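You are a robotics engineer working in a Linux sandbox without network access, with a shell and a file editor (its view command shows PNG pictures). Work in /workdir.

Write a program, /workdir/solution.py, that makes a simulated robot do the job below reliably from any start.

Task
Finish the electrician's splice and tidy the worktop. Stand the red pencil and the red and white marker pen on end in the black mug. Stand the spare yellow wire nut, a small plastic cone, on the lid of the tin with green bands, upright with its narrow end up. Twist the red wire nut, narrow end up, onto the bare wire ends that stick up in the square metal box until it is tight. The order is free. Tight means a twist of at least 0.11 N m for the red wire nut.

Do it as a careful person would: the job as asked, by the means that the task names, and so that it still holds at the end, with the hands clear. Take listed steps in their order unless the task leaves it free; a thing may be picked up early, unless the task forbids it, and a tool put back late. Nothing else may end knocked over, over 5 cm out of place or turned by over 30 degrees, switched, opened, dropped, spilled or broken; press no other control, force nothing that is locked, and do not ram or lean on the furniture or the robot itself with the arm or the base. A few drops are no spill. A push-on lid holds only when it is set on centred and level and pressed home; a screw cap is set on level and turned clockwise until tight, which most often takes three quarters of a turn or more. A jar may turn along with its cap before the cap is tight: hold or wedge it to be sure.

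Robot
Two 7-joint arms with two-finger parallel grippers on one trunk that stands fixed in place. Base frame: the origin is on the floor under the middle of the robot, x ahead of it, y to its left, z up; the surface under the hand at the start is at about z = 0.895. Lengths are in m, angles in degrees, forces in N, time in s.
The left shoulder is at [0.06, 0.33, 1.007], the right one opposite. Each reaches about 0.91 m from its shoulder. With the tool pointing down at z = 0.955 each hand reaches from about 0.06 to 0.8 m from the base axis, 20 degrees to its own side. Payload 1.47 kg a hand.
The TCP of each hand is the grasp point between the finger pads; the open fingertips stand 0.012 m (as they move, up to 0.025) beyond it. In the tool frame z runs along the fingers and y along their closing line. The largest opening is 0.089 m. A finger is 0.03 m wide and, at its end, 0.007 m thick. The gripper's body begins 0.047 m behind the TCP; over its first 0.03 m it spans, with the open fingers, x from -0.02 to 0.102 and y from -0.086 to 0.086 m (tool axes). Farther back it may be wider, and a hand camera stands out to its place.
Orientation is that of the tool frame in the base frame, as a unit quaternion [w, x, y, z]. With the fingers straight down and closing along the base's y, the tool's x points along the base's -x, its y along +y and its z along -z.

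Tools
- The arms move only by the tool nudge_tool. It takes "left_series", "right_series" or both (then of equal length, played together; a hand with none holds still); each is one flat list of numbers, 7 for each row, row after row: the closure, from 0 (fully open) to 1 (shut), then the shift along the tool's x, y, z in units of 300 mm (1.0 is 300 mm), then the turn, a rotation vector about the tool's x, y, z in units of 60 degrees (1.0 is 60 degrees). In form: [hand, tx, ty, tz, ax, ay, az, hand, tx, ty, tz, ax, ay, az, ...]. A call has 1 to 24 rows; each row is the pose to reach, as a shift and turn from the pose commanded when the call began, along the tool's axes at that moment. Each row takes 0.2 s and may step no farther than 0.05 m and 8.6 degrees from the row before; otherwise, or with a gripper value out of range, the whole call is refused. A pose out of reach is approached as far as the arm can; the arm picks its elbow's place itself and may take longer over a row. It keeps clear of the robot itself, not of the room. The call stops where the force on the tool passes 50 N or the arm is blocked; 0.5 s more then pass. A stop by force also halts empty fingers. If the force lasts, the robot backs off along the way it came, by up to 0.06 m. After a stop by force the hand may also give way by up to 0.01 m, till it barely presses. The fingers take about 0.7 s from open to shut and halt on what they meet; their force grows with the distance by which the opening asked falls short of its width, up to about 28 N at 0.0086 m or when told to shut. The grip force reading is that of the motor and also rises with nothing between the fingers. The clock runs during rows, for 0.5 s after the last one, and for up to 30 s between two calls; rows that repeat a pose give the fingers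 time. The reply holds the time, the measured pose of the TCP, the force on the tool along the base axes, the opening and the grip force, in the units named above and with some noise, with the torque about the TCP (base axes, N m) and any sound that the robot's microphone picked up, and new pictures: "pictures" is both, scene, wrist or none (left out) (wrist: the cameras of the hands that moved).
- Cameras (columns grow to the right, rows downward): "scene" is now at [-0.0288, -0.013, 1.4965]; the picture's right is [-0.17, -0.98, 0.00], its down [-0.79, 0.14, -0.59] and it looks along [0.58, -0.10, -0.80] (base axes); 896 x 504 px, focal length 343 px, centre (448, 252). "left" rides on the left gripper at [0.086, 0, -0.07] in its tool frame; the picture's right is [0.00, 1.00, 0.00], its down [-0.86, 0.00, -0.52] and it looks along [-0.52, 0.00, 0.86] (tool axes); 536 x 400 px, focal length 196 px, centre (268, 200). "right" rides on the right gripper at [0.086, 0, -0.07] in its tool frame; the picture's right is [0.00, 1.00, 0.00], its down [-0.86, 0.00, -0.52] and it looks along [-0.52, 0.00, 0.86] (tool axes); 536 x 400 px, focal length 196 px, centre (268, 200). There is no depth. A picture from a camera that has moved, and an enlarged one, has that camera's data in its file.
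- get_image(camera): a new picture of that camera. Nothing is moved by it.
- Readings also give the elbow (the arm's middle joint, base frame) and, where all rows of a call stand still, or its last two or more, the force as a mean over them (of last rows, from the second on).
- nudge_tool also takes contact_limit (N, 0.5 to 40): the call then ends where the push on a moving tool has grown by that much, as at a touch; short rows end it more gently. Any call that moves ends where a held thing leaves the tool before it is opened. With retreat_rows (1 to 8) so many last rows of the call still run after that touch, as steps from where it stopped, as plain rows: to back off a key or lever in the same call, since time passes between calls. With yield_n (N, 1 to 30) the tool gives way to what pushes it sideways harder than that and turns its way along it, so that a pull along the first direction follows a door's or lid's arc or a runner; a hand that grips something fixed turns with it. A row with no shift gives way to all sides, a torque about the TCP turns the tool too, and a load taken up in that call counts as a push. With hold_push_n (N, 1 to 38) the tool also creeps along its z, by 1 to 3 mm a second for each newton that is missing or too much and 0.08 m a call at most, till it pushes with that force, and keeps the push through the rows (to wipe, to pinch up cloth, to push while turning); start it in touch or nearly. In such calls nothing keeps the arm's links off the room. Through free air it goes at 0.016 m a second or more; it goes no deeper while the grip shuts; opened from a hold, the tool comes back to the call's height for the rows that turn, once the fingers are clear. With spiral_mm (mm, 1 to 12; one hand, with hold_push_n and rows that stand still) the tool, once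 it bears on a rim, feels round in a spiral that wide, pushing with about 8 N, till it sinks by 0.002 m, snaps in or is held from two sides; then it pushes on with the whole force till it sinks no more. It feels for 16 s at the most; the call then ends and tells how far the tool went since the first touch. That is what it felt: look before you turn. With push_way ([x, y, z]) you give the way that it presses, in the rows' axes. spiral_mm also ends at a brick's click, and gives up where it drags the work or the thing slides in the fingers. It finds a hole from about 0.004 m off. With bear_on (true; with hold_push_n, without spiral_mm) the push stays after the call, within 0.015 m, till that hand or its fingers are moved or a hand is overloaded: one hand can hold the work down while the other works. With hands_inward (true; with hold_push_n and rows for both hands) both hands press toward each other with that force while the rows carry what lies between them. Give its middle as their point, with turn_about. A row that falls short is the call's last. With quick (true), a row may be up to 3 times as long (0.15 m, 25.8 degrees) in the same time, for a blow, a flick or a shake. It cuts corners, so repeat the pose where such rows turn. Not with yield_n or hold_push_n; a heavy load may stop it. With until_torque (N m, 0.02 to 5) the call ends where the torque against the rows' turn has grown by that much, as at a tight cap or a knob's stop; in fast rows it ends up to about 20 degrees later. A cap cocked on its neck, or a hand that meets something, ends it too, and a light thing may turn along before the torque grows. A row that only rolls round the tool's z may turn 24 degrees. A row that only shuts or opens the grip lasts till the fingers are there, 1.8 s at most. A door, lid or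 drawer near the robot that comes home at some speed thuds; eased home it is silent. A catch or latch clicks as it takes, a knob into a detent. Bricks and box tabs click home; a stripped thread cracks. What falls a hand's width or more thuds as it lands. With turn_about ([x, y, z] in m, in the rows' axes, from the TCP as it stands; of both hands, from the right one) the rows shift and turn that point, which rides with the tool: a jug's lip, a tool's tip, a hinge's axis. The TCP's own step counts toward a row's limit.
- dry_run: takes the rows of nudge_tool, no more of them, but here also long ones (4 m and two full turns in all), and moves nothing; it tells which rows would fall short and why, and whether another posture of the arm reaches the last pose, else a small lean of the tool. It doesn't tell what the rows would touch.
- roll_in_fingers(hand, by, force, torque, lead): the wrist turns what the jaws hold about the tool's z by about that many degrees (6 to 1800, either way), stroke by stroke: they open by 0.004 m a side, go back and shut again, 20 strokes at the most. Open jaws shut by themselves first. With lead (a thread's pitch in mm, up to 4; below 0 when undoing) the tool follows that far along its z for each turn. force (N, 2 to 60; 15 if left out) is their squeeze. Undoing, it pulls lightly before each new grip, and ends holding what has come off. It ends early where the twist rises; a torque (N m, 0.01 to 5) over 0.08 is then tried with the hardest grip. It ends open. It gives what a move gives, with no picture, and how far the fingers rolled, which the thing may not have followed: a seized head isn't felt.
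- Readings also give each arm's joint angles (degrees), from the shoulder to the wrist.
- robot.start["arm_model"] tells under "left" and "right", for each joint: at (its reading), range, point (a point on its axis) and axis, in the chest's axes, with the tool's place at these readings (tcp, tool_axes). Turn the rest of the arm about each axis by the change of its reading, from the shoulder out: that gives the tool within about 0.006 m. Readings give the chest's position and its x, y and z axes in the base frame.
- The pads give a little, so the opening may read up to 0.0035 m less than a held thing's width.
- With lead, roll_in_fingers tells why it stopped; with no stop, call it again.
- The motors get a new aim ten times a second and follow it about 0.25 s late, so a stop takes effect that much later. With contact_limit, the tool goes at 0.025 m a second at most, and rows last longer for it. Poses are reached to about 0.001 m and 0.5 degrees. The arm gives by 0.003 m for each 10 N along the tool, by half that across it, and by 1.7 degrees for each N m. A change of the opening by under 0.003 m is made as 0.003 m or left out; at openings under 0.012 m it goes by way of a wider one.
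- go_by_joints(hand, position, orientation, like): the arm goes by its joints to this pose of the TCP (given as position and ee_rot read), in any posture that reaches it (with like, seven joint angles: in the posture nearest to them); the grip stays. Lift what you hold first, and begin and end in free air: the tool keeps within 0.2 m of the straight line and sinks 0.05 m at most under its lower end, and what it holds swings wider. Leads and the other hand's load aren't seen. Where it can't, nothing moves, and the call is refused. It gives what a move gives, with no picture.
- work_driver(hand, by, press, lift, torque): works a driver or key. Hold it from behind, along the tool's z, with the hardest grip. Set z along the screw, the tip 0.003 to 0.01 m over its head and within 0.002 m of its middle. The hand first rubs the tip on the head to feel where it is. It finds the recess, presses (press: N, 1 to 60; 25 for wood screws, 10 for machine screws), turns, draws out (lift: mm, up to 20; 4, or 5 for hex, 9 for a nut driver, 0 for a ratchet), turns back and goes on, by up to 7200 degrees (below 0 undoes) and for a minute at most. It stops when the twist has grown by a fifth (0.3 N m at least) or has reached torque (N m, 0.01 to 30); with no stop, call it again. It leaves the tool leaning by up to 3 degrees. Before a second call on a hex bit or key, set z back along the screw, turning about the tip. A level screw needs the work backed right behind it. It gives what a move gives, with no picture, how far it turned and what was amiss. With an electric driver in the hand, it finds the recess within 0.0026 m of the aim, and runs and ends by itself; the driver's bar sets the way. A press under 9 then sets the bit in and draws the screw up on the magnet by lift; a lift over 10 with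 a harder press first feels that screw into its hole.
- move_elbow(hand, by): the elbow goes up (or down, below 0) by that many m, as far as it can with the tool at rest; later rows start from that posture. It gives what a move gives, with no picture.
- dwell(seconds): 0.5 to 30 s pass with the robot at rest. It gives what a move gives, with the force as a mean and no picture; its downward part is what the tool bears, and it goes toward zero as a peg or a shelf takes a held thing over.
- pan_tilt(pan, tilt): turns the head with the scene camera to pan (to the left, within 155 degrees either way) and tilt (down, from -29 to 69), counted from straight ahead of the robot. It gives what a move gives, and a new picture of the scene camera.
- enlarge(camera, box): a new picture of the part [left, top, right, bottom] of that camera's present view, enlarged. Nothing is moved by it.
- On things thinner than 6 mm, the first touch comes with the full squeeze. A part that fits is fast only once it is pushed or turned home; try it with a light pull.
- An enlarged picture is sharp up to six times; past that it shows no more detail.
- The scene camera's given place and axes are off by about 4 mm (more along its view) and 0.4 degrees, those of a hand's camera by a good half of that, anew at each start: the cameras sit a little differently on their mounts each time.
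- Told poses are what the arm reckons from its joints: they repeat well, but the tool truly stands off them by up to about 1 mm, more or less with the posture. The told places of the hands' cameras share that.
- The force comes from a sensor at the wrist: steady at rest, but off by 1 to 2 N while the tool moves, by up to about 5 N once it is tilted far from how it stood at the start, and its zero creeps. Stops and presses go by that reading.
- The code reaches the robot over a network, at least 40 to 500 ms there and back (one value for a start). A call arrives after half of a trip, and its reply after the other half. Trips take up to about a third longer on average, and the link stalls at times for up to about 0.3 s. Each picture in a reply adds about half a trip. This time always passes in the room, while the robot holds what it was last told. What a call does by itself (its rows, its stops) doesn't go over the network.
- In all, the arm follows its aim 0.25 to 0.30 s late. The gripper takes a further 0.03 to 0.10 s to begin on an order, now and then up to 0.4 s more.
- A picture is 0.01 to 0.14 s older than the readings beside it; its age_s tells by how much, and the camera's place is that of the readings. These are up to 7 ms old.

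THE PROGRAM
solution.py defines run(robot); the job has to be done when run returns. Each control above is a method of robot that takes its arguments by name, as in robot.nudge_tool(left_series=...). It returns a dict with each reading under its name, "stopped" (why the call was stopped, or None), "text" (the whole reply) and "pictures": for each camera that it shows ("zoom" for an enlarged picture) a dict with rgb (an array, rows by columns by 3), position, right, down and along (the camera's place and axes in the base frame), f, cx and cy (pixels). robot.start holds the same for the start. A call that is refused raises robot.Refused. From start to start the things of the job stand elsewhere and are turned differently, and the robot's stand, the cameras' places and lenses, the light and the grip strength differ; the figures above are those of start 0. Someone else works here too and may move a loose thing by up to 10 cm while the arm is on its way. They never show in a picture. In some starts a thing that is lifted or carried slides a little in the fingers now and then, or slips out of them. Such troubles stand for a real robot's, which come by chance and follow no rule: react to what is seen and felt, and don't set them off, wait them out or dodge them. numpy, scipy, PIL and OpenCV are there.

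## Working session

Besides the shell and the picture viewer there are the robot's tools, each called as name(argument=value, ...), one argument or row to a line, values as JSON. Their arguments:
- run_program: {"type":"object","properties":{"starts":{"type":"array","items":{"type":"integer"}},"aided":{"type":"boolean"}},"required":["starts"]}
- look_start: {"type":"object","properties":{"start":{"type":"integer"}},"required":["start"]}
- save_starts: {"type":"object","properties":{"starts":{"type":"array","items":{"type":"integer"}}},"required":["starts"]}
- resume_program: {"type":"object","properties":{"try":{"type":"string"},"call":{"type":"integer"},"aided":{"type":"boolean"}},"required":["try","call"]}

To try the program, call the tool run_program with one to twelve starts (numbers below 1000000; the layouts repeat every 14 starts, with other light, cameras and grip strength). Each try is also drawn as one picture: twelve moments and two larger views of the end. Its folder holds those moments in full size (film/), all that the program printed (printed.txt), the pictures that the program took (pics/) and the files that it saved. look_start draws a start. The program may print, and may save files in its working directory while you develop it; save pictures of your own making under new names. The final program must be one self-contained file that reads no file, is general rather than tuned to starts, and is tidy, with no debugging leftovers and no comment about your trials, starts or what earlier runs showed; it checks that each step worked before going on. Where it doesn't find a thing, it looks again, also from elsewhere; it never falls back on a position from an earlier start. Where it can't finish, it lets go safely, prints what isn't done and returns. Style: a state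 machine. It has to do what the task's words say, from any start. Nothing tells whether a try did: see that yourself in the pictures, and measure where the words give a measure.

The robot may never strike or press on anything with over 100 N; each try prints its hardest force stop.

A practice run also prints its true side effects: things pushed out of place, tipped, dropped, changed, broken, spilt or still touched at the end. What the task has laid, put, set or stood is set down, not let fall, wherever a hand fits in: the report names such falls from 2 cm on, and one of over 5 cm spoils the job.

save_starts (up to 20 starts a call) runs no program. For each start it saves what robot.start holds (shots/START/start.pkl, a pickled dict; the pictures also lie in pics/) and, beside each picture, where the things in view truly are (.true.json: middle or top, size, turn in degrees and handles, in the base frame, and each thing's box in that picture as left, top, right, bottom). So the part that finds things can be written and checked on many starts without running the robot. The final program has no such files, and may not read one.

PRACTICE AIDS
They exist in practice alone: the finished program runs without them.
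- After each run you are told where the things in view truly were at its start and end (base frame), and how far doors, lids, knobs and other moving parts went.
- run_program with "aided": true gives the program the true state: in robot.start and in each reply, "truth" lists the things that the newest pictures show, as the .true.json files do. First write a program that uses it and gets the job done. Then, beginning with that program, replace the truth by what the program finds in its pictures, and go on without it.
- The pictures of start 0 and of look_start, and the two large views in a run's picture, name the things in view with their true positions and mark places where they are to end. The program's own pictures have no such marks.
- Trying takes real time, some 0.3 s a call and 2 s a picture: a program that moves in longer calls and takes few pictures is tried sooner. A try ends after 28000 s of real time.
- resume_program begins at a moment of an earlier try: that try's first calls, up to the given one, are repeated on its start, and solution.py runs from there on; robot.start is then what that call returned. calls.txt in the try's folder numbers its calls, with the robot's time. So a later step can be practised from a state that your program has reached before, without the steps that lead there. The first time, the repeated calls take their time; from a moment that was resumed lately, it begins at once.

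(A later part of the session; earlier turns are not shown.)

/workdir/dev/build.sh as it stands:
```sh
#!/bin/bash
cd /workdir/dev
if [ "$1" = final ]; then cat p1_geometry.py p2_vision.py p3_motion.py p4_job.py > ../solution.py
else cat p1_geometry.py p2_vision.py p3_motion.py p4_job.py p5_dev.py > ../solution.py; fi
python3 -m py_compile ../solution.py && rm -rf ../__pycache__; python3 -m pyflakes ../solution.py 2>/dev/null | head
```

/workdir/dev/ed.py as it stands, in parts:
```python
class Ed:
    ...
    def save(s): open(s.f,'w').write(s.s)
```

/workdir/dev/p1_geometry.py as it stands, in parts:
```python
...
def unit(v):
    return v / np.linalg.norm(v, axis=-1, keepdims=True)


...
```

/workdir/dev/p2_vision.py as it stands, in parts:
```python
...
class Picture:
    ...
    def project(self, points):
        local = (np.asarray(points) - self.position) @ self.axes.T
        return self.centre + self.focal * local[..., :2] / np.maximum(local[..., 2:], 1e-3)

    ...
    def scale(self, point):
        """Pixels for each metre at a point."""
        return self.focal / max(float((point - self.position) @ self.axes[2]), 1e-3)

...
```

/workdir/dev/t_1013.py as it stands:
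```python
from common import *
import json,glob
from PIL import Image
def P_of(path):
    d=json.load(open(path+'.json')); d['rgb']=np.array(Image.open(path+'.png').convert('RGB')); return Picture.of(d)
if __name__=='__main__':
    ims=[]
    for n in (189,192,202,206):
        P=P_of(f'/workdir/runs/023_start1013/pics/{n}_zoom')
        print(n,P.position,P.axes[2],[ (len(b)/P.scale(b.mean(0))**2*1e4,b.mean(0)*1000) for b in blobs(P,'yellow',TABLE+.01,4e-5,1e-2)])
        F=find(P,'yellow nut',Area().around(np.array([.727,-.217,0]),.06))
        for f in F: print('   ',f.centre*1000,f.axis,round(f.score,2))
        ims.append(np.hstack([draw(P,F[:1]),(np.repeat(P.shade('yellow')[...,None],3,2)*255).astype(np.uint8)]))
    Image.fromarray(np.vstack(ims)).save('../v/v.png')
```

run_program(
  starts=[1024,1025,1026,1027,1028,1029,1030,1031,1032,1033,1034,1035],
)

```text
start 1024: the program ran to its end; ended at 308 s after 202 calls; force stops 0; side effects: none; picture: runs/037_start1024/film.png
truly, at the start (base frame, m): pencil middle [0.594, -0.062, 0.899], turned -138.0 degrees; mug2 top [0.468, 0.412, 0.902], turned 59.0 degrees; marker pen middle [0.601, 0.141, 0.904], turned 101.0 degrees; yellow wire nut middle [0.498, -0.304, 0.908], turned 28.0 degrees; enamel tin middle [0.606, -0.327, 0.955], turned -3.0 degrees; junction box middle [0.622, 0.356, 0.925], turned -88.0 degrees; red wire nut middle [0.52, 0.1, 0.908], turned 180.0 degrees; spare mug middle [0.477, 0.427, 0.942], turned 59.0 degrees; long driver bit middle [0.685, -0.1, 0.898], turned -92.0 degrees
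truly, at the end (base frame, m): pencil middle [0.487, 0.406, 0.974], turned -31.0 degrees; mug2 top [0.468, 0.412, 0.902], turned 59.0 degrees; marker pen middle [0.451, 0.402, 0.968], turned -147.0 degrees; yellow wire nut middle [0.609, -0.325, 1.028], turned -48.0 degrees; enamel tin middle [0.606, -0.327, 0.955], turned -3.0 degrees; junction box middle [0.625, 0.354, 0.925], turned -86.0 degrees; spare mug middle [0.477, 0.427, 0.942], turned 59.0 degrees
truly, parts that move: flat battery release tab slides from 0 (shut) to 2 (open) mm: -0 at the start, -0 to -0 on the way, -0 at the end; peninsula end upper drawer slides from 0 (shut) to 434 (open) mm: 0 at the start, 0 to 0 on the way, 0 at the end; charged battery release tab slides from 0 (shut) to 2 (open) mm: -0 at the start, -0 to -0 on the way, -0 at the end; third hinge screw slides from 0 (shut) to 13 (open) mm: 13 at the start, 13 to 13 on the way, 13 at the end; impact driver direction slider slides from 0 (shut) to 8 (open) mm: 0 at the start, 0 to 0 on the way, 0 at the end; fourth hinge screw slides from 0 (shut) to 13 (open) mm: 13 at the start, 13 to 13 on the way, 13 at the end; impact driver trigger slides from 0 (shut) to 8 (open) mm: -0 at the start, -0 to -0 on the way, -0 at the end; driver battery release tab slides from 0 (shut) to 2 (open) mm: -0 at the start, -0 to -0 on the way, -0 at the end
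The job is done.

start 1025: the program ran to its end; ended at 354 s after 209 calls; force stops 0; side effects: none; picture: runs/037_start1025/film.png
truly, at the start (base frame, m): pencil middle [0.58, 0.026, 0.899], turned -33.0 degrees; mug2 top [0.589, 0.312, 0.902], turned -89.0 degrees; marker pen middle [0.553, 0.413, 0.904], turned 153.0 degrees; yellow wire nut middle [0.504, -0.108, 0.908], turned 58.0 degrees; enamel tin middle [0.566, -0.298, 0.955], turned 99.0 degrees; junction box middle [0.65, 0.14, 0.925], turned 180.0 degrees; red wire nut middle [0.52, 0.1, 0.908], turned 180.0 degrees; spare mug middle [0.589, 0.294, 0.942], turned -89.0 degrees; long driver bit middle [0.685, -0.1, 0.898], turned -92.0 degrees
truly, at the end (base frame, m): pencil middle [0.6, 0.306, 0.988], turned -152.0 degrees; mug2 top [0.589, 0.312, 0.902], turned -89.0 degrees; marker pen middle [0.581, 0.327, 0.968], turned 112.0 degrees; yellow wire nut middle [0.563, -0.301, 1.028], turned -2.0 degrees; enamel tin middle [0.566, -0.298, 0.955], turned 99.0 degrees; junction box middle [0.649, 0.14, 0.925], turned -179.0 degrees
truly, parts that move: flat battery release tab slides from 0 (shut) to 2 (open) mm: -0 at the start, -0 to -0 on the way, -0 at the end; peninsula end upper drawer slides from 0 (shut) to 434 (open) mm: 0 at the start, 0 to 0 on the way, 0 at the end; impact driver direction slider slides from 0 (shut) to 8 (open) mm: 0 at the start, 0 to 0 on the way, 0 at the end; driver battery release tab slides from 0 (shut) to 2 (open) mm: -0 at the start, -0 to -0 on the way, -0 at the end; peninsula middle first door turns from 0 (shut) to 100 (open) degrees: 0 at the start, 0 to 0 on the way, 0 at the end; fourth hinge screw slides from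 0 (shut) to 13 (open) mm: 13 at the start, 13 to 13 on the way, 13 at the end; cordless drill direction slider slides from 0 (shut) to 8 (open) mm: 0 at the start, 0 to 0 on the way, 0 at the end; third hinge screw slides from 0 (shut) to 13 (open) mm: 13 at the start, 13 to 13 on the way, 13 at the end
The job is done.

start 1026: the program ran to its end; ended at 298 s after 198 calls; force stops 0; side effects: none; picture: runs/037_start1026/film.png
truly, at the start (base frame, m): pencil middle [0.664, -0.017, 0.899], turned 76.0 degrees; mug2 top [0.687, 0.521, 0.902], turned -148.0 degrees; marker pen middle [0.662, 0.306, 0.904], turned -89.0 degrees; yellow wire nut middle [0.557, 0.042, 0.908], turned 16.0 degrees; enamel tin middle [0.551, -0.132, 0.955], turned 113.0 degrees; junction box middle [0.517, 0.253, 0.925], turned 90.0 degrees; spare mug middle [0.672, 0.512, 0.942], turned -148.0 degrees; red wire nut middle [0.57, 0.1, 0.908], turned -180.0 degrees
truly, at the end (base frame, m): pencil middle [0.66, 0.536, 0.986], turned 164.0 degrees; mug2 top [0.687, 0.521, 0.902], turned -148.0 degrees; marker pen middle [0.699, 0.506, 0.968], turned -40.0 degrees; yellow wire nut middle [0.553, -0.132, 1.028], turned 2.0 degrees; enamel tin middle [0.551, -0.132, 0.955], turned 113.0 degrees; junction box middle [0.52, 0.252, 0.925], turned 91.0 degrees
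truly, parts that move: peninsula end upper drawer slides from 0 (shut) to 434 (open) mm: 0 at the start, 0 to 0 on the way, 0 at the end; flat battery release tab slides from 0 (shut) to 2 (open) mm: -0 at the start, -0 to -0 on the way, -0 at the end; driver battery release tab slides from 0 (shut) to 2 (open) mm: -0 at the start, -0 to -0 on the way, -0 at the end; peninsula middle first door turns from 0 (shut) to 100 (open) degrees: 0 at the start, 0 to 0 on the way, 0 at the end; impact driver direction slider slides from 0 (shut) to 8 (open) mm: 0 at the start, 0 to 0 on the way, 0 at the end
The job is done.

start 1027: the program ran to its end; ended at 321 s after 203 calls; force stops 0; side effects: none; picture: runs/037_start1027/film.png
truly, at the start (base frame, m): pencil middle [0.459, 0.044, 0.899], turned -93.0 degrees; mug2 top [0.713, 0.334, 0.902], turned -149.0 degrees; marker pen middle [0.61, 0.477, 0.904], turned 41.0 degrees; yellow wire nut middle [0.594, -0.07, 0.908], turned -179.0 degrees; enamel tin middle [0.619, -0.34, 0.955], turned 60.0 degrees; junction box middle [0.516, 0.253, 0.925], turned 177.0 degrees; red wire nut middle [0.57, 0.15, 0.908], turned 180.0 degrees
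truly, at the end (base frame, m): pencil middle [0.701, 0.361, 0.985], turned -51.0 degrees; mug2 top [0.713, 0.334, 0.902], turned -149.0 degrees; marker pen middle [0.72, 0.316, 0.968], turned 110.0 degrees; yellow wire nut middle [0.621, -0.343, 1.028], turned 165.0 degrees; enamel tin middle [0.619, -0.34, 0.955], turned 60.0 degrees; junction box middle [0.516, 0.253, 0.925], turned 179.0 degrees
truly, parts that move: peninsula end upper drawer slides from 0 (shut) to 434 (open) mm: 0 at the start, 0 to 0 on the way, 0 at the end; impact driver direction slider slides from 0 (shut) to 8 (open) mm: 0 at the start, 0 to 0 on the way, 0 at the end; impact driver trigger slides from 0 (shut) to 8 (open) mm: -0 at the start, -0 to -0 on the way, -0 at the end; driver battery release tab slides from 0 (shut) to 2 (open) mm: -0 at the start, -0 to -0 on the way, -0 at the end; cordless drill direction slider slides from 0 (shut) to 8 (open) mm: 0 at the start, 0 to 0 on the way, 0 at the end; fourth hinge screw slides from 0 (shut) to 13 (open) mm: 13 at the start, 13 to 13 on the way, 13 at the end; drill battery release tab slides from 0 (shut) to 2 (open) mm: -0 at the start, -0 to -0 on the way, -0 at the end; flat battery release tab slides from 0 (shut) to 2 (open) mm: -0 at the start, -0 to -0 on the way, -0 at the end
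The job is done.

start 1028: the program ran to its end; ended at 288 s after 207 calls; force stops 0; side effects: none; picture: runs/037_start1028/film.png
truly, at the start (base frame, m): pencil middle [0.603, -0.181, 0.899], turned -1.0 degrees; mug2 top [0.459, 0.295, 0.902], turned -16.0 degrees; marker pen middle [0.643, 0.073, 0.904], turned -151.0 degrees; yellow wire nut middle [0.658, -0.287, 0.908], turned 122.0 degrees; enamel tin middle [0.525, -0.305, 0.955], turned 105.0 degrees; junction box middle [0.65, 0.19, 0.925], turned 180.0 degrees; spare mug middle [0.476, 0.29, 0.942], turned -16.0 degrees; red wire nut middle [0.52, 0.15, 0.908], turned -180.0 degrees
truly, at the end (base frame, m): pencil middle [0.468, 0.311, 0.972], turned -118.0 degrees; mug2 top [0.459, 0.295, 0.902], turned -16.0 degrees; marker pen middle [0.447, 0.31, 0.969], turned 131.0 degrees; yellow wire nut middle [0.525, -0.307, 1.028], turned 157.0 degrees; enamel tin middle [0.525, -0.305, 0.955], turned 105.0 degrees; junction box middle [0.653, 0.19, 0.925], turned 176.0 degrees
truly, parts that move: flat battery release tab slides from 0 (shut) to 2 (open) mm: -0 at the start, -0 to -0 on the way, -0 at the end; peninsula end upper drawer slides from 0 (shut) to 434 (open) mm: 0 at the start, 0 to 0 on the way, 0 at the end; impact driver direction slider slides from 0 (shut) to 8 (open) mm: 0 at the start, 0 to 0 on the way, 0 at the end; impact driver trigger slides from 0 (shut) to 8 (open) mm: -0 at the start, -0 to -0 on the way, -0 at the end; driver battery release tab slides from 0 (shut) to 2 (open) mm: -0 at the start, -0 to -0 on the way, -0 at the end; cordless drill direction slider slides from 0 (shut) to 8 (open) mm: 0 at the start, 0 to 0 on the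 way, 0 at the end; fourth hinge screw slides from 0 (shut) to 13 (open) mm: 13 at the start, 13 to 13 on the way, 13 at the end; third hinge screw slides from 0 (shut) to 13 (open) mm: 13 at the start, 13 to 13 on the way, 13 at the end
yellow nut: the right hand was stopped: stopped in row 5 (right hand): the held thing left the tool; the commanded pose is now the measured one
The job is done.

start 1029: the program ran to its end; ended at 276 s after 201 calls; force stops 0; side effects: none; picture: runs/037_start1029/film.png
truly, at the start (base frame, m): pencil middle [0.516, -0.097, 0.899], turned -28.0 degrees; mug2 top [0.658, 0.488, 0.902], turned -100.0 degrees; marker pen middle [0.545, 0.335, 0.904], turned -2.0 degrees; yellow wire nut middle [0.466, -0.386, 0.908], turned -100.0 degrees; enamel tin middle [0.624, -0.236, 0.955], turned 59.0 degrees; junction box middle [0.509, 0.195, 0.925], turned -87.0 degrees; red wire nut middle [0.57, 0.05, 0.908], turned 180.0 degrees
truly, at the end (base frame, m): pencil middle [0.677, 0.482, 0.973], turned 149.0 degrees; mug2 top [0.658, 0.488, 0.902], turned -100.0 degrees; marker pen middle [0.667, 0.471, 0.968], turned 109.0 degrees; yellow wire nut middle [0.626, -0.237, 1.028], turned -100.0 degrees; enamel tin middle [0.624, -0.236, 0.955], turned 59.0 degrees; junction box middle [0.511, 0.195, 0.925], turned -87.0 degrees
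truly, parts that move: flat battery release tab slides from 0 (shut) to 2 (open) mm: -0 at the start, -0 to -0 on the way, -0 at the end; peninsula end upper drawer slides from 0 (shut) to 434 (open) mm: 0 at the start, 0 to 0 on the way, 0 at the end; peninsula middle second door turns from 0 (shut) to 100 (open) degrees: 0 at the start, 0 to 0 on the way, 0 at the end; impact driver direction slider slides from 0 (shut) to 8 (open) mm: 0 at the start, 0 to 0 on the way, 0 at the end; third hinge screw slides from 0 (shut) to 13 (open) mm: 13 at the start, 13 to 13 on the way, 13 at the end; second hinge screw slides from 0 (shut) to 13 (open) mm: 0 at the start, 0 to 0 on the way, 0 at the end; first hinge screw slides from 0 (shut) to 13 (open) mm: 0 at the start, 0 to 0 on the way, 0 at the end; driver battery release tab slides from 0 (shut) to 2 (open) mm: -0 at the start, -0 to -0 on the way, -0 at the end
The job is done.

start 1030: the program ran to its end; ended at 352 s after 225 calls; force stops 0; side effects: none; picture: runs/037_start1030/film.png
truly, at the start (base frame, m): pencil middle [0.622, -0.062, 0.899], turned 95.0 degrees; mug2 top [0.541, 0.333, 0.902], turned 83.0 degrees; marker pen middle [0.681, 0.431, 0.904], turned 76.0 degrees; yellow wire nut middle [0.578, -0.089, 0.908], turned -166.0 degrees; enamel tin middle [0.511, -0.265, 0.955], turned 107.0 degrees; junction box middle [0.672, 0.135, 0.925], turned 91.0 degrees; spare mug middle [0.543, 0.351, 0.942], turned 83.0 degrees; red wire nut middle [0.57, 0.1, 0.908], turned 180.0 degrees
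truly, at the end (base frame, m): pencil middle [0.533, 0.315, 0.973], turned 43.0 degrees; mug2 top [0.541, 0.333, 0.902], turned 83.0 degrees; marker pen middle [0.534, 0.348, 0.967], turned -74.0 degrees; yellow wire nut middle [0.512, -0.266, 1.028], turned -136.0 degrees; enamel tin middle [0.511, -0.265, 0.955], turned 107.0 degrees; junction box middle [0.674, 0.134, 0.925], turned 91.0 degrees
truly, parts that move: peninsula end upper drawer slides from 0 (shut) to 434 (open) mm: 0 at the start, 0 to 0 on the way, 0 at the end; flat battery release tab slides from 0 (shut) to 2 (open) mm: -0 at the start, -0 to -0 on the way, -0 at the end; peninsula middle first door turns from 0 (shut) to 100 (open) degrees: 0 at the start, 0 to 0 on the way, 0 at the end; peninsula end second drawer slides from 0 (shut) to 434 (open) mm: 0 at the start, 0 to 0 on the way, 0 at the end
pencil: the pencil is no longer as it was seen
The job is done.

start 1031: the program ran to its end; ended at 307 s after 207 calls; force stops 0; side effects: none; picture: runs/037_start1031/film.png
truly, at the start (base frame, m): pencil middle [0.618, -0.221, 0.899], turned 71.0 degrees; mug2 top [0.504, 0.34, 0.902], turned -14.0 degrees; marker pen middle [0.458, 0.177, 0.904], turned -5.0 degrees; yellow wire nut middle [0.555, -0.361, 0.908], turned 101.0 degrees; enamel tin middle [0.457, -0.365, 0.955], turned -136.0 degrees; junction box middle [0.627, 0.093, 0.925], turned -115.0 degrees; red wire nut middle [0.52, 0.1, 0.908], turned -180.0 degrees; spare mug middle [0.521, 0.336, 0.942], turned -14.0 degrees; long driver bit middle [0.685, -0.1, 0.898], turned -92.0 degrees
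truly, at the end (base frame, m): pencil middle [0.525, 0.345, 0.988], turned 81.0 degrees; mug2 top [0.504, 0.34, 0.902], turned -14.0 degrees; marker pen middle [0.495, 0.325, 0.968], turned -115.0 degrees; yellow wire nut middle [0.458, -0.366, 1.028], turned 178.0 degrees; enamel tin middle [0.457, -0.365, 0.955], turned -136.0 degrees; junction box middle [0.629, 0.093, 0.925], turned -116.0 degrees
truly, parts that move: flat battery release tab slides from 0 (shut) to 2 (open) mm: -0 at the start, -0 to -0 on the way, -0 at the end; peninsula end upper drawer slides from 0 (shut) to 434 (open) mm: 0 at the start, 0 to 0 on the way, 0 at the end; driver battery release tab slides from 0 (shut) to 2 (open) mm: -0 at the start, -0 to -0 on the way, -0 at the end; impact driver direction slider slides from 0 (shut) to 8 (open) mm: 0 at the start, 0 to 0 on the way, 0 at the end
The job is done.

start 1032: the program ran to its end; ended at 363 s after 202 calls; force stops 0; side effects: none; picture: runs/037_start1032/film.png
truly, at the start (base frame, m): pencil middle [0.564, -0.107, 0.899], turned 91.0 degrees; mug2 top [0.639, 0.269, 0.902], turned 87.0 degrees; marker pen middle [0.52, 0.25, 0.904], turned 72.0 degrees; yellow wire nut middle [0.45, -0.338, 0.908], turned -170.0 degrees; enamel tin middle [0.553, -0.305, 0.955], turned -93.0 degrees; junction box middle [0.653, 0.098, 0.925], turned -112.0 degrees; red wire nut middle [0.52, 0.1, 0.908], turned 180.0 degrees; spare mug middle [0.64, 0.287, 0.942], turned 87.0 degrees
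truly, at the end (base frame, m): pencil middle [0.627, 0.253, 0.974], turned -112.0 degrees; mug2 top [0.639, 0.269, 0.902], turned 87.0 degrees; marker pen middle [0.642, 0.249, 0.969], turned 103.0 degrees; yellow wire nut middle [0.555, -0.305, 1.028], turned -20.0 degrees; enamel tin middle [0.553, -0.305, 0.955], turned -93.0 degrees; junction box middle [0.654, 0.097, 0.925], turned -111.0 degrees
truly, parts that move: peninsula end upper drawer slides from 0 (shut) to 434 (open) mm: 0 at the start, 0 to 0 on the way, 0 at the end; flat battery release tab slides from 0 (shut) to 2 (open) mm: -0 at the start, -0 to -0 on the way, -0 at the end; impact driver direction slider slides from 0 (shut) to 8 (open) mm: 0 at the start, 0 to 0 on the way, 0 at the end; driver battery release tab slides from 0 (shut) to 2 (open) mm: -0 at the start, -0 to -0 on the way, -0 at the end; peninsula middle second door turns from 0 (shut) to 100 (open) degrees: 0 at the start, 0 to 0 on the way, 0 at the end; cordless drill direction slider slides from 0 (shut) to 8 (open) mm: 0 at the start, 0 to 0 on the way, 0 at the end; fourth hinge screw slides from 0 (shut) to 13 (open) mm: 13 at the start, 13 to 13 on the way, 13 at the end
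The job is done.

start 1033: the program ran to its end; ended at 344 s after 228 calls; force stops 0; side effects: none; picture: runs/037_start1033/film.png
truly, at the start (base frame, m): pencil middle [0.372, 0.111, 0.899], turned -72.0 degrees; mug2 top [0.554, 0.521, 0.902], turned -150.0 degrees; marker pen middle [0.488, 0.346, 0.904], turned 134.0 degrees; yellow wire nut middle [0.632, -0.165, 0.908], turned 114.0 degrees; enamel tin middle [0.634, -0.333, 0.955], turned -15.0 degrees; junction box middle [0.55, 0.141, 0.925], turned -169.0 degrees; red wire nut middle [0.47, 0.15, 0.908], turned 180.0 degrees
truly, at the end (base frame, m): pencil middle [0.565, 0.491, 0.986], turned -72.0 degrees; mug2 top [0.554, 0.521, 0.902], turned -150.0 degrees; marker pen middle [0.551, 0.539, 0.969], turned 103.0 degrees; yellow wire nut middle [0.635, -0.333, 1.028], turned 61.0 degrees; enamel tin middle [0.634, -0.333, 0.955], turned -15.0 degrees; junction box middle [0.552, 0.14, 0.925], turned -167.0 degrees; spare mug middle [0.539, 0.512, 0.942], turned -150.0 degrees
truly, parts that move: flat battery release tab slides from 0 (shut) to 2 (open) mm: -0 at the start, -0 to -0 on the way, -0 at the end; peninsula end upper drawer slides from 0 (shut) to 434 (open) mm: 0 at the start, 0 to 0 on the way, 0 at the end; driver battery release tab slides from 0 (shut) to 2 (open) mm: -0 at the start, -0 to -0 on the way, -0 at the end; impact driver direction slider slides from 0 (shut) to 8 (open) mm: 0 at the start, 0 to 0 on the way, 0 at the end; third hinge screw slides from 0 (shut) to 13 (open) mm: 13 at the start, 13 to 13 on the way, 13 at the end; fourth hinge screw slides from 0 (shut) to 13 (open) mm: 13 at the start, 13 to 13 on the way, 13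 at the end; second hinge screw slides from 0 (shut) to 13 (open) mm: 0 at the start, 0 to 0 on the way, 0 at the end; impact driver trigger slides from 0 (shut) to 8 (open) mm: -0 at the start, -0 to -0 on the way, -0 at the end
yellow nut: the yellow nut is no longer as it was seen
The job is done.

start 1034: the program ran to its end; ended at 280 s after 197 calls; force stops 0; side effects: none; picture: runs/037_start1034/film.png
truly, at the start (base frame, m): pencil middle [0.476, 0.187, 0.899], turned 86.0 degrees; mug2 top [0.587, 0.27, 0.902], turned 86.0 degrees; marker pen middle [0.554, 0.467, 0.904], turned -41.0 degrees; yellow wire nut middle [0.522, -0.215, 0.908], turned 76.0 degrees; enamel tin middle [0.559, -0.359, 0.955], turned -69.0 degrees; junction box middle [0.621, 0.151, 0.925], turned -164.0 degrees; red wire nut middle [0.52, 0.15, 0.908], turned 180.0 degrees; spare mug middle [0.588, 0.288, 0.942], turned 86.0 degrees; long driver bit middle [0.685, -0.05, 0.898], turned -92.0 degrees; brass knob middle [0.7, -0.23, 0.91], turned 180.0 degrees
truly, at the end (base frame, m): pencil middle [0.599, 0.253, 0.974], turned 99.0 degrees; mug2 top [0.587, 0.27, 0.902], turned 86.0 degrees; marker pen middle [0.578, 0.287, 0.968], turned -71.0 degrees; yellow wire nut middle [0.559, -0.36, 1.028], turned 62.0 degrees; enamel tin middle [0.559, -0.359, 0.955], turned -69.0 degrees; junction box middle [0.621, 0.15, 0.925], turned -165.0 degrees
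truly, parts that move: flat battery release tab slides from 0 (shut) to 2 (open) mm: -0 at the start, -0 to -0 on the way, -0 at the end; peninsula end upper drawer slides from 0 (shut) to 434 (open) mm: 0 at the start, 0 to 0 on the way, 0 at the end; driver battery release tab slides from 0 (shut) to 2 (open) mm: -0 at the start, -0 to -0 on the way, -0 at the end; impact driver direction slider slides from 0 (shut) to 8 (open) mm: 0 at the start, 0 to 0 on the way, 0 at the end; impact driver trigger slides from 0 (shut) to 8 (open) mm: -0 at the start, -0 to -0 on the way, -0 at the end; drill battery release tab slides from 0 (shut) to 2 (open) mm: -0 at the start, -0 to -0 on the way, -0 at the end; cordless drill direction slider slides from 0 (shut) to 8 (open) mm: 0 at the start, 0 to 0 on the way, 0 at the end; peninsula end second drawer slides from 0 (shut) to 434 (open) mm: 0 at the start, 0 to 0 on the way, 0 at the end
The job is done.

start 1035: the program ran to its end; ended at 328 s after 236 calls; force stops 0; side effects: none; picture: runs/037_start1035/film.png
truly, at the start (base frame, m): pencil middle [0.568, -0.082, 0.899], turned 28.0 degrees; mug2 top [0.566, 0.254, 0.902], turned -164.0 degrees; marker pen middle [0.519, 0.43, 0.904], turned 163.0 degrees; yellow wire nut middle [0.425, -0.116, 0.908], turned 62.0 degrees; enamel tin middle [0.538, -0.241, 0.955], turned -4.0 degrees; junction box middle [0.659, 0.122, 0.925], turned 179.0 degrees; spare mug middle [0.549, 0.249, 0.942], turned -164.0 degrees; red wire nut middle [0.52, 0.1, 0.908], turned 180.0 degrees
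truly, at the end (base frame, m): pencil middle [0.583, 0.264, 0.973], turned -125.0 degrees; mug2 top [0.566, 0.254, 0.902], turned -164.0 degrees; marker pen middle [0.567, 0.26, 0.97], turned 139.0 degrees; yellow wire nut middle [0.537, -0.241, 1.028], turned 95.0 degrees; enamel tin middle [0.538, -0.241, 0.955], turned -4.0 degrees; junction box middle [0.66, 0.122, 0.925], turned -179.0 degrees
truly, parts that move: flat battery release tab slides from 0 (shut) to 2 (open) mm: -0 at the start, -0 to -0 on the way, -0 at the end; peninsula end upper drawer slides from 0 (shut) to 434 (open) mm: 0 at the start, 0 to 0 on the way, 0 at the end; driver battery release tab slides from 0 (shut) to 2 (open) mm: -0 at the start, -0 to -0 on the way, -0 at the end; peninsula middle first door turns from 0 (shut) to 100 (open) degrees: 0 at the start, 0 to 0 on the way, 0 at the end; fourth hinge screw slides from 0 (shut) to 13 (open) mm: 13 at the start, 13 to 13 on the way, 13 at the end; third hinge screw slides from 0 (shut) to 13 (open) mm: 13 at the start, 13 to 13 on the way, 13 at the end; impact driver direction slider slides from 0 (shut) to 8 (open) mm: 0 at the start, 0 to 0 on the way, 0 at the end; peninsula end second drawer slides from 0 (shut) to 434 (open) mm: 0 at the start, 0 to 0 on the way, 0 at the end
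The job is done.
```

```bash
cd /workdir/dev && cat > t_end.py <<'EOF'
from t_1013 import *
END={1024:((.625,.354),(.606,-.327),(.468,.412)),1025:((.649,.14),(.566,-.298),(.589,.312)),1026:((.52,.252),(.551,-.132),(.687,.521)),
1027:((.516,.253),(.619,-.34),(.713,.334)),1028:((.653,.19),(.525,-.305),(.459,.295)),1029:((.511,.195),(.624,-.236),(.658,.488)),
1030:((.674,.134),(.511,-.265),(.541,.333)),1031:((.629,.093),(.457,-.365),(.504,.34)),1032:((.654,.097),(.553,-.305),(.639,.269)),
1033:((.552,.14),(.634,-.333),(.554,.521)),1034:((.621,.15),(.559,-.359),(.587,.27)),1035:((.66,.122),(.538,-.241),(.566,.254))}
rows=[]
for s,places in END.items():
    Ps=[P_of(f[:-4]) for f in sorted(glob.glob(f'/workdir/runs/037_start{s}/pics/*_zoom.png'))]
    row=[]
    for xy,z,half in zip(places,(.955,1.025,.99),(.05,.035,.085)):
        c=np.array([*xy,z])
        ok=[P for P in Ps if np.linalg.norm(P.project(c)-P.size/2)<.25*P.size[1]+60 and P.scale(c)>1300 and (z!=1.025 or unit(P.position-c)[2]<.9)]
        P=ok[-1]; u=P.project(c); h=half*P.scale(c)
        M=np.array([[100/h,0,100-u[0]*100/h],[0,100/h,100-u[1]*100/h]])
        row.append(cv2.warpAffine(P.rgb,M,(200,200),flags=cv2.INTER_CUBIC))
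    im=np.hstack(row); cv2.putText(im,str(s),(3,16),0,.55,(255,255,0),2); rows.append(im)
Image.fromarray(np.vstack([np.hstack(rows[i:i+2]) for i in range(0,12,2)])).save('../v/v.png')
EOF
python3 t_end.py; sed -n 44,80p ../runs/037_start1035/calls.txt | paste - - - - 
```

```text
44 59.2 s nudge_tool	45 63.2 s nudge_tool	46 64.8 s nudge_tool	47 68.2 s nudge_tool
48 71.6 s nudge_tool	49 72.8 s nudge_tool	50 76.8 s nudge_tool	51 78.5 s nudge_tool
52 81.9 s nudge_tool	53 85.3 s nudge_tool	54 86.3 s nudge_tool	55 87.3 s nudge_tool
56 88.3 s nudge_tool	57 89.8 s nudge_tool	58 93.8 s nudge_tool	59 95.4 s nudge_tool
60 98.8 s nudge_tool	61 102.2 s nudge_tool	62 103.4 s nudge_tool	63 104.5 s nudge_tool
64 105.5 s nudge_tool	65 106.7 s nudge_tool	66 107.9 s nudge_tool	67 109.1 s nudge_tool
68 110.3 s nudge_tool	69 111.5 s nudge_tool	70 112.8 s nudge_tool	71 114.0 s nudge_tool
72 115.2 s nudge_tool	73 116.8 s nudge_tool	74 118.0 s nudge_tool	75 119.5 s nudge_tool
76 120.5 s nudge_tool	77 122.1 s go_by_joints	78 122.2 s get_image	79 123.2 s enlarge
80 123.4 s enlarge			
```

View /workdir/v/v.png

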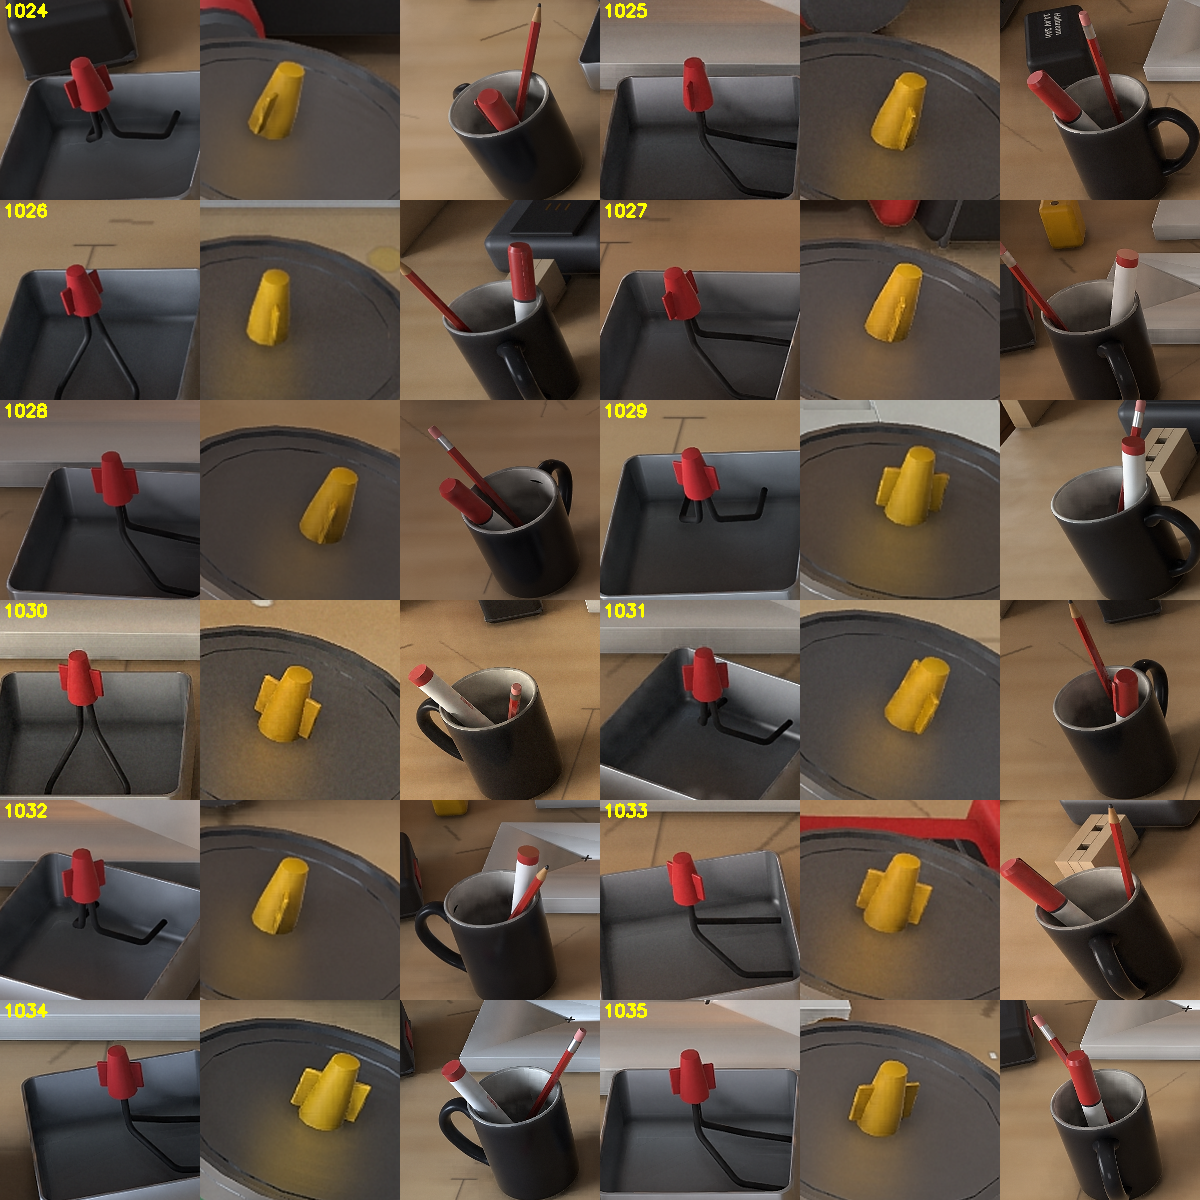

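```bash
cd /workdir/dev && cat > ../solution.py <<'EOF'
def run(robot):
    s=robot.start
    print({k:s[k] for k in s if k.endswith(('_torque','_width'))})
EOF
```

```text
(no output)
```

resume_program(
  try="037_start1035",
  call=72,
)

```text
start 1035: the program ran to its end; ended at 115 s after 0 calls; force stops 0; side effects: wire nut is still touched; picture: runs/038_start1035/film.png
truly, at the start (base frame, m): pencil middle [0.568, -0.082, 0.899], turned 28.0 degrees; mug2 top [0.566, 0.254, 0.902], turned -164.0 degrees; marker pen middle [0.519, 0.43, 0.904], turned 163.0 degrees; yellow wire nut middle [0.425, -0.116, 0.908], turned 62.0 degrees; enamel tin middle [0.538, -0.241, 0.955], turned -4.0 degrees; junction box middle [0.659, 0.122, 0.925], turned 179.0 degrees; spare mug middle [0.549, 0.249, 0.942], turned -164.0 degrees; red wire nut middle [0.52, 0.1, 0.908], turned 180.0 degrees
truly, at the end (base frame, m): pencil middle [0.568, -0.082, 0.899], turned 28.0 degrees; marker pen middle [0.519, 0.43, 0.904], turned 163.0 degrees; yellow wire nut middle [0.425, -0.116, 0.908], turned 62.0 degrees; enamel tin middle [0.538, -0.241, 0.955], turned -4.0 degrees; junction box middle [0.66, 0.122, 0.925], turned -179.0 degrees; red wire nut middle [0.66, 0.122, 0.97], turned 103.0 degrees; drawer front middle [0.8, 0.18, 0.904], turned -90.0 degrees; spare mug middle [0.549, 0.249, 0.942], turned -164.0 degrees; long driver bit middle [0.685, -0.1, 0.898], turned -92.0 degrees; flat battery middle [0.76, 0.42, 0.918], turned -160.0 degrees; false drawer front middle [0.98, 0.18, 0.904], turned -87.0 degrees; hinged door blank middle [0.872, -0.145, 0.912], turned -90.0 degrees; outlet tester middle [0.92, 0.4, 0.92], turned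 -170.0 degrees; peninsula end upper drawer middle [0.626, 0.45, 0.764], slid to 0.0 (shut 0.0, open 0.434); brass knob middle [0.7, -0.28, 0.91], turned 180.0 degrees
truly, parts that move: flat battery release tab slides from 0 (shut) to 2 (open) mm: -0 at the start, -0 to -0 on the way, -0 at the end; peninsula end upper drawer slides from 0 (shut) to 434 (open) mm: 0 at the start, 0 to 0 on the way, 0 at the end
{'left_torque': [-0.03, 0.11, 0.26], 'left_width': 0.016, 'right_torque': [0.01, 0.06, 0.01], 'right_width': 0.0888}
```

```bash
cd /workdir/dev && ./build.sh final && md5sum ../solution.py ../runs/037_start1035/solution.py && grep -n -E 'open\(|pickle|truth|imwrite|print\(' ../solution.py; cat ../runs/037_start10*/printed.txt | sort | uniq -c
```

```text
f5346bf6a3543ccdedb8bea4aa8580a8  ../solution.py
f5346bf6a3543ccdedb8bea4aa8580a8  ../runs/037_start1035/solution.py
913:    def footprint(self):
1197:                print(f"{self.piece}: {trouble}")
1468:                print(f"Not done: {self.UNDONE[name]}.")
1470:            print("The job is done.")
     12 The job is done.
      1 pencil: the pencil is no longer as it was seen
      1 yellow nut: the right hand was stopped: stopped in row 5 (right hand): the held thing left the tool; the commanded pose is now the measured one
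      1 yellow nut: the yellow nut is no longer as it was seen
```

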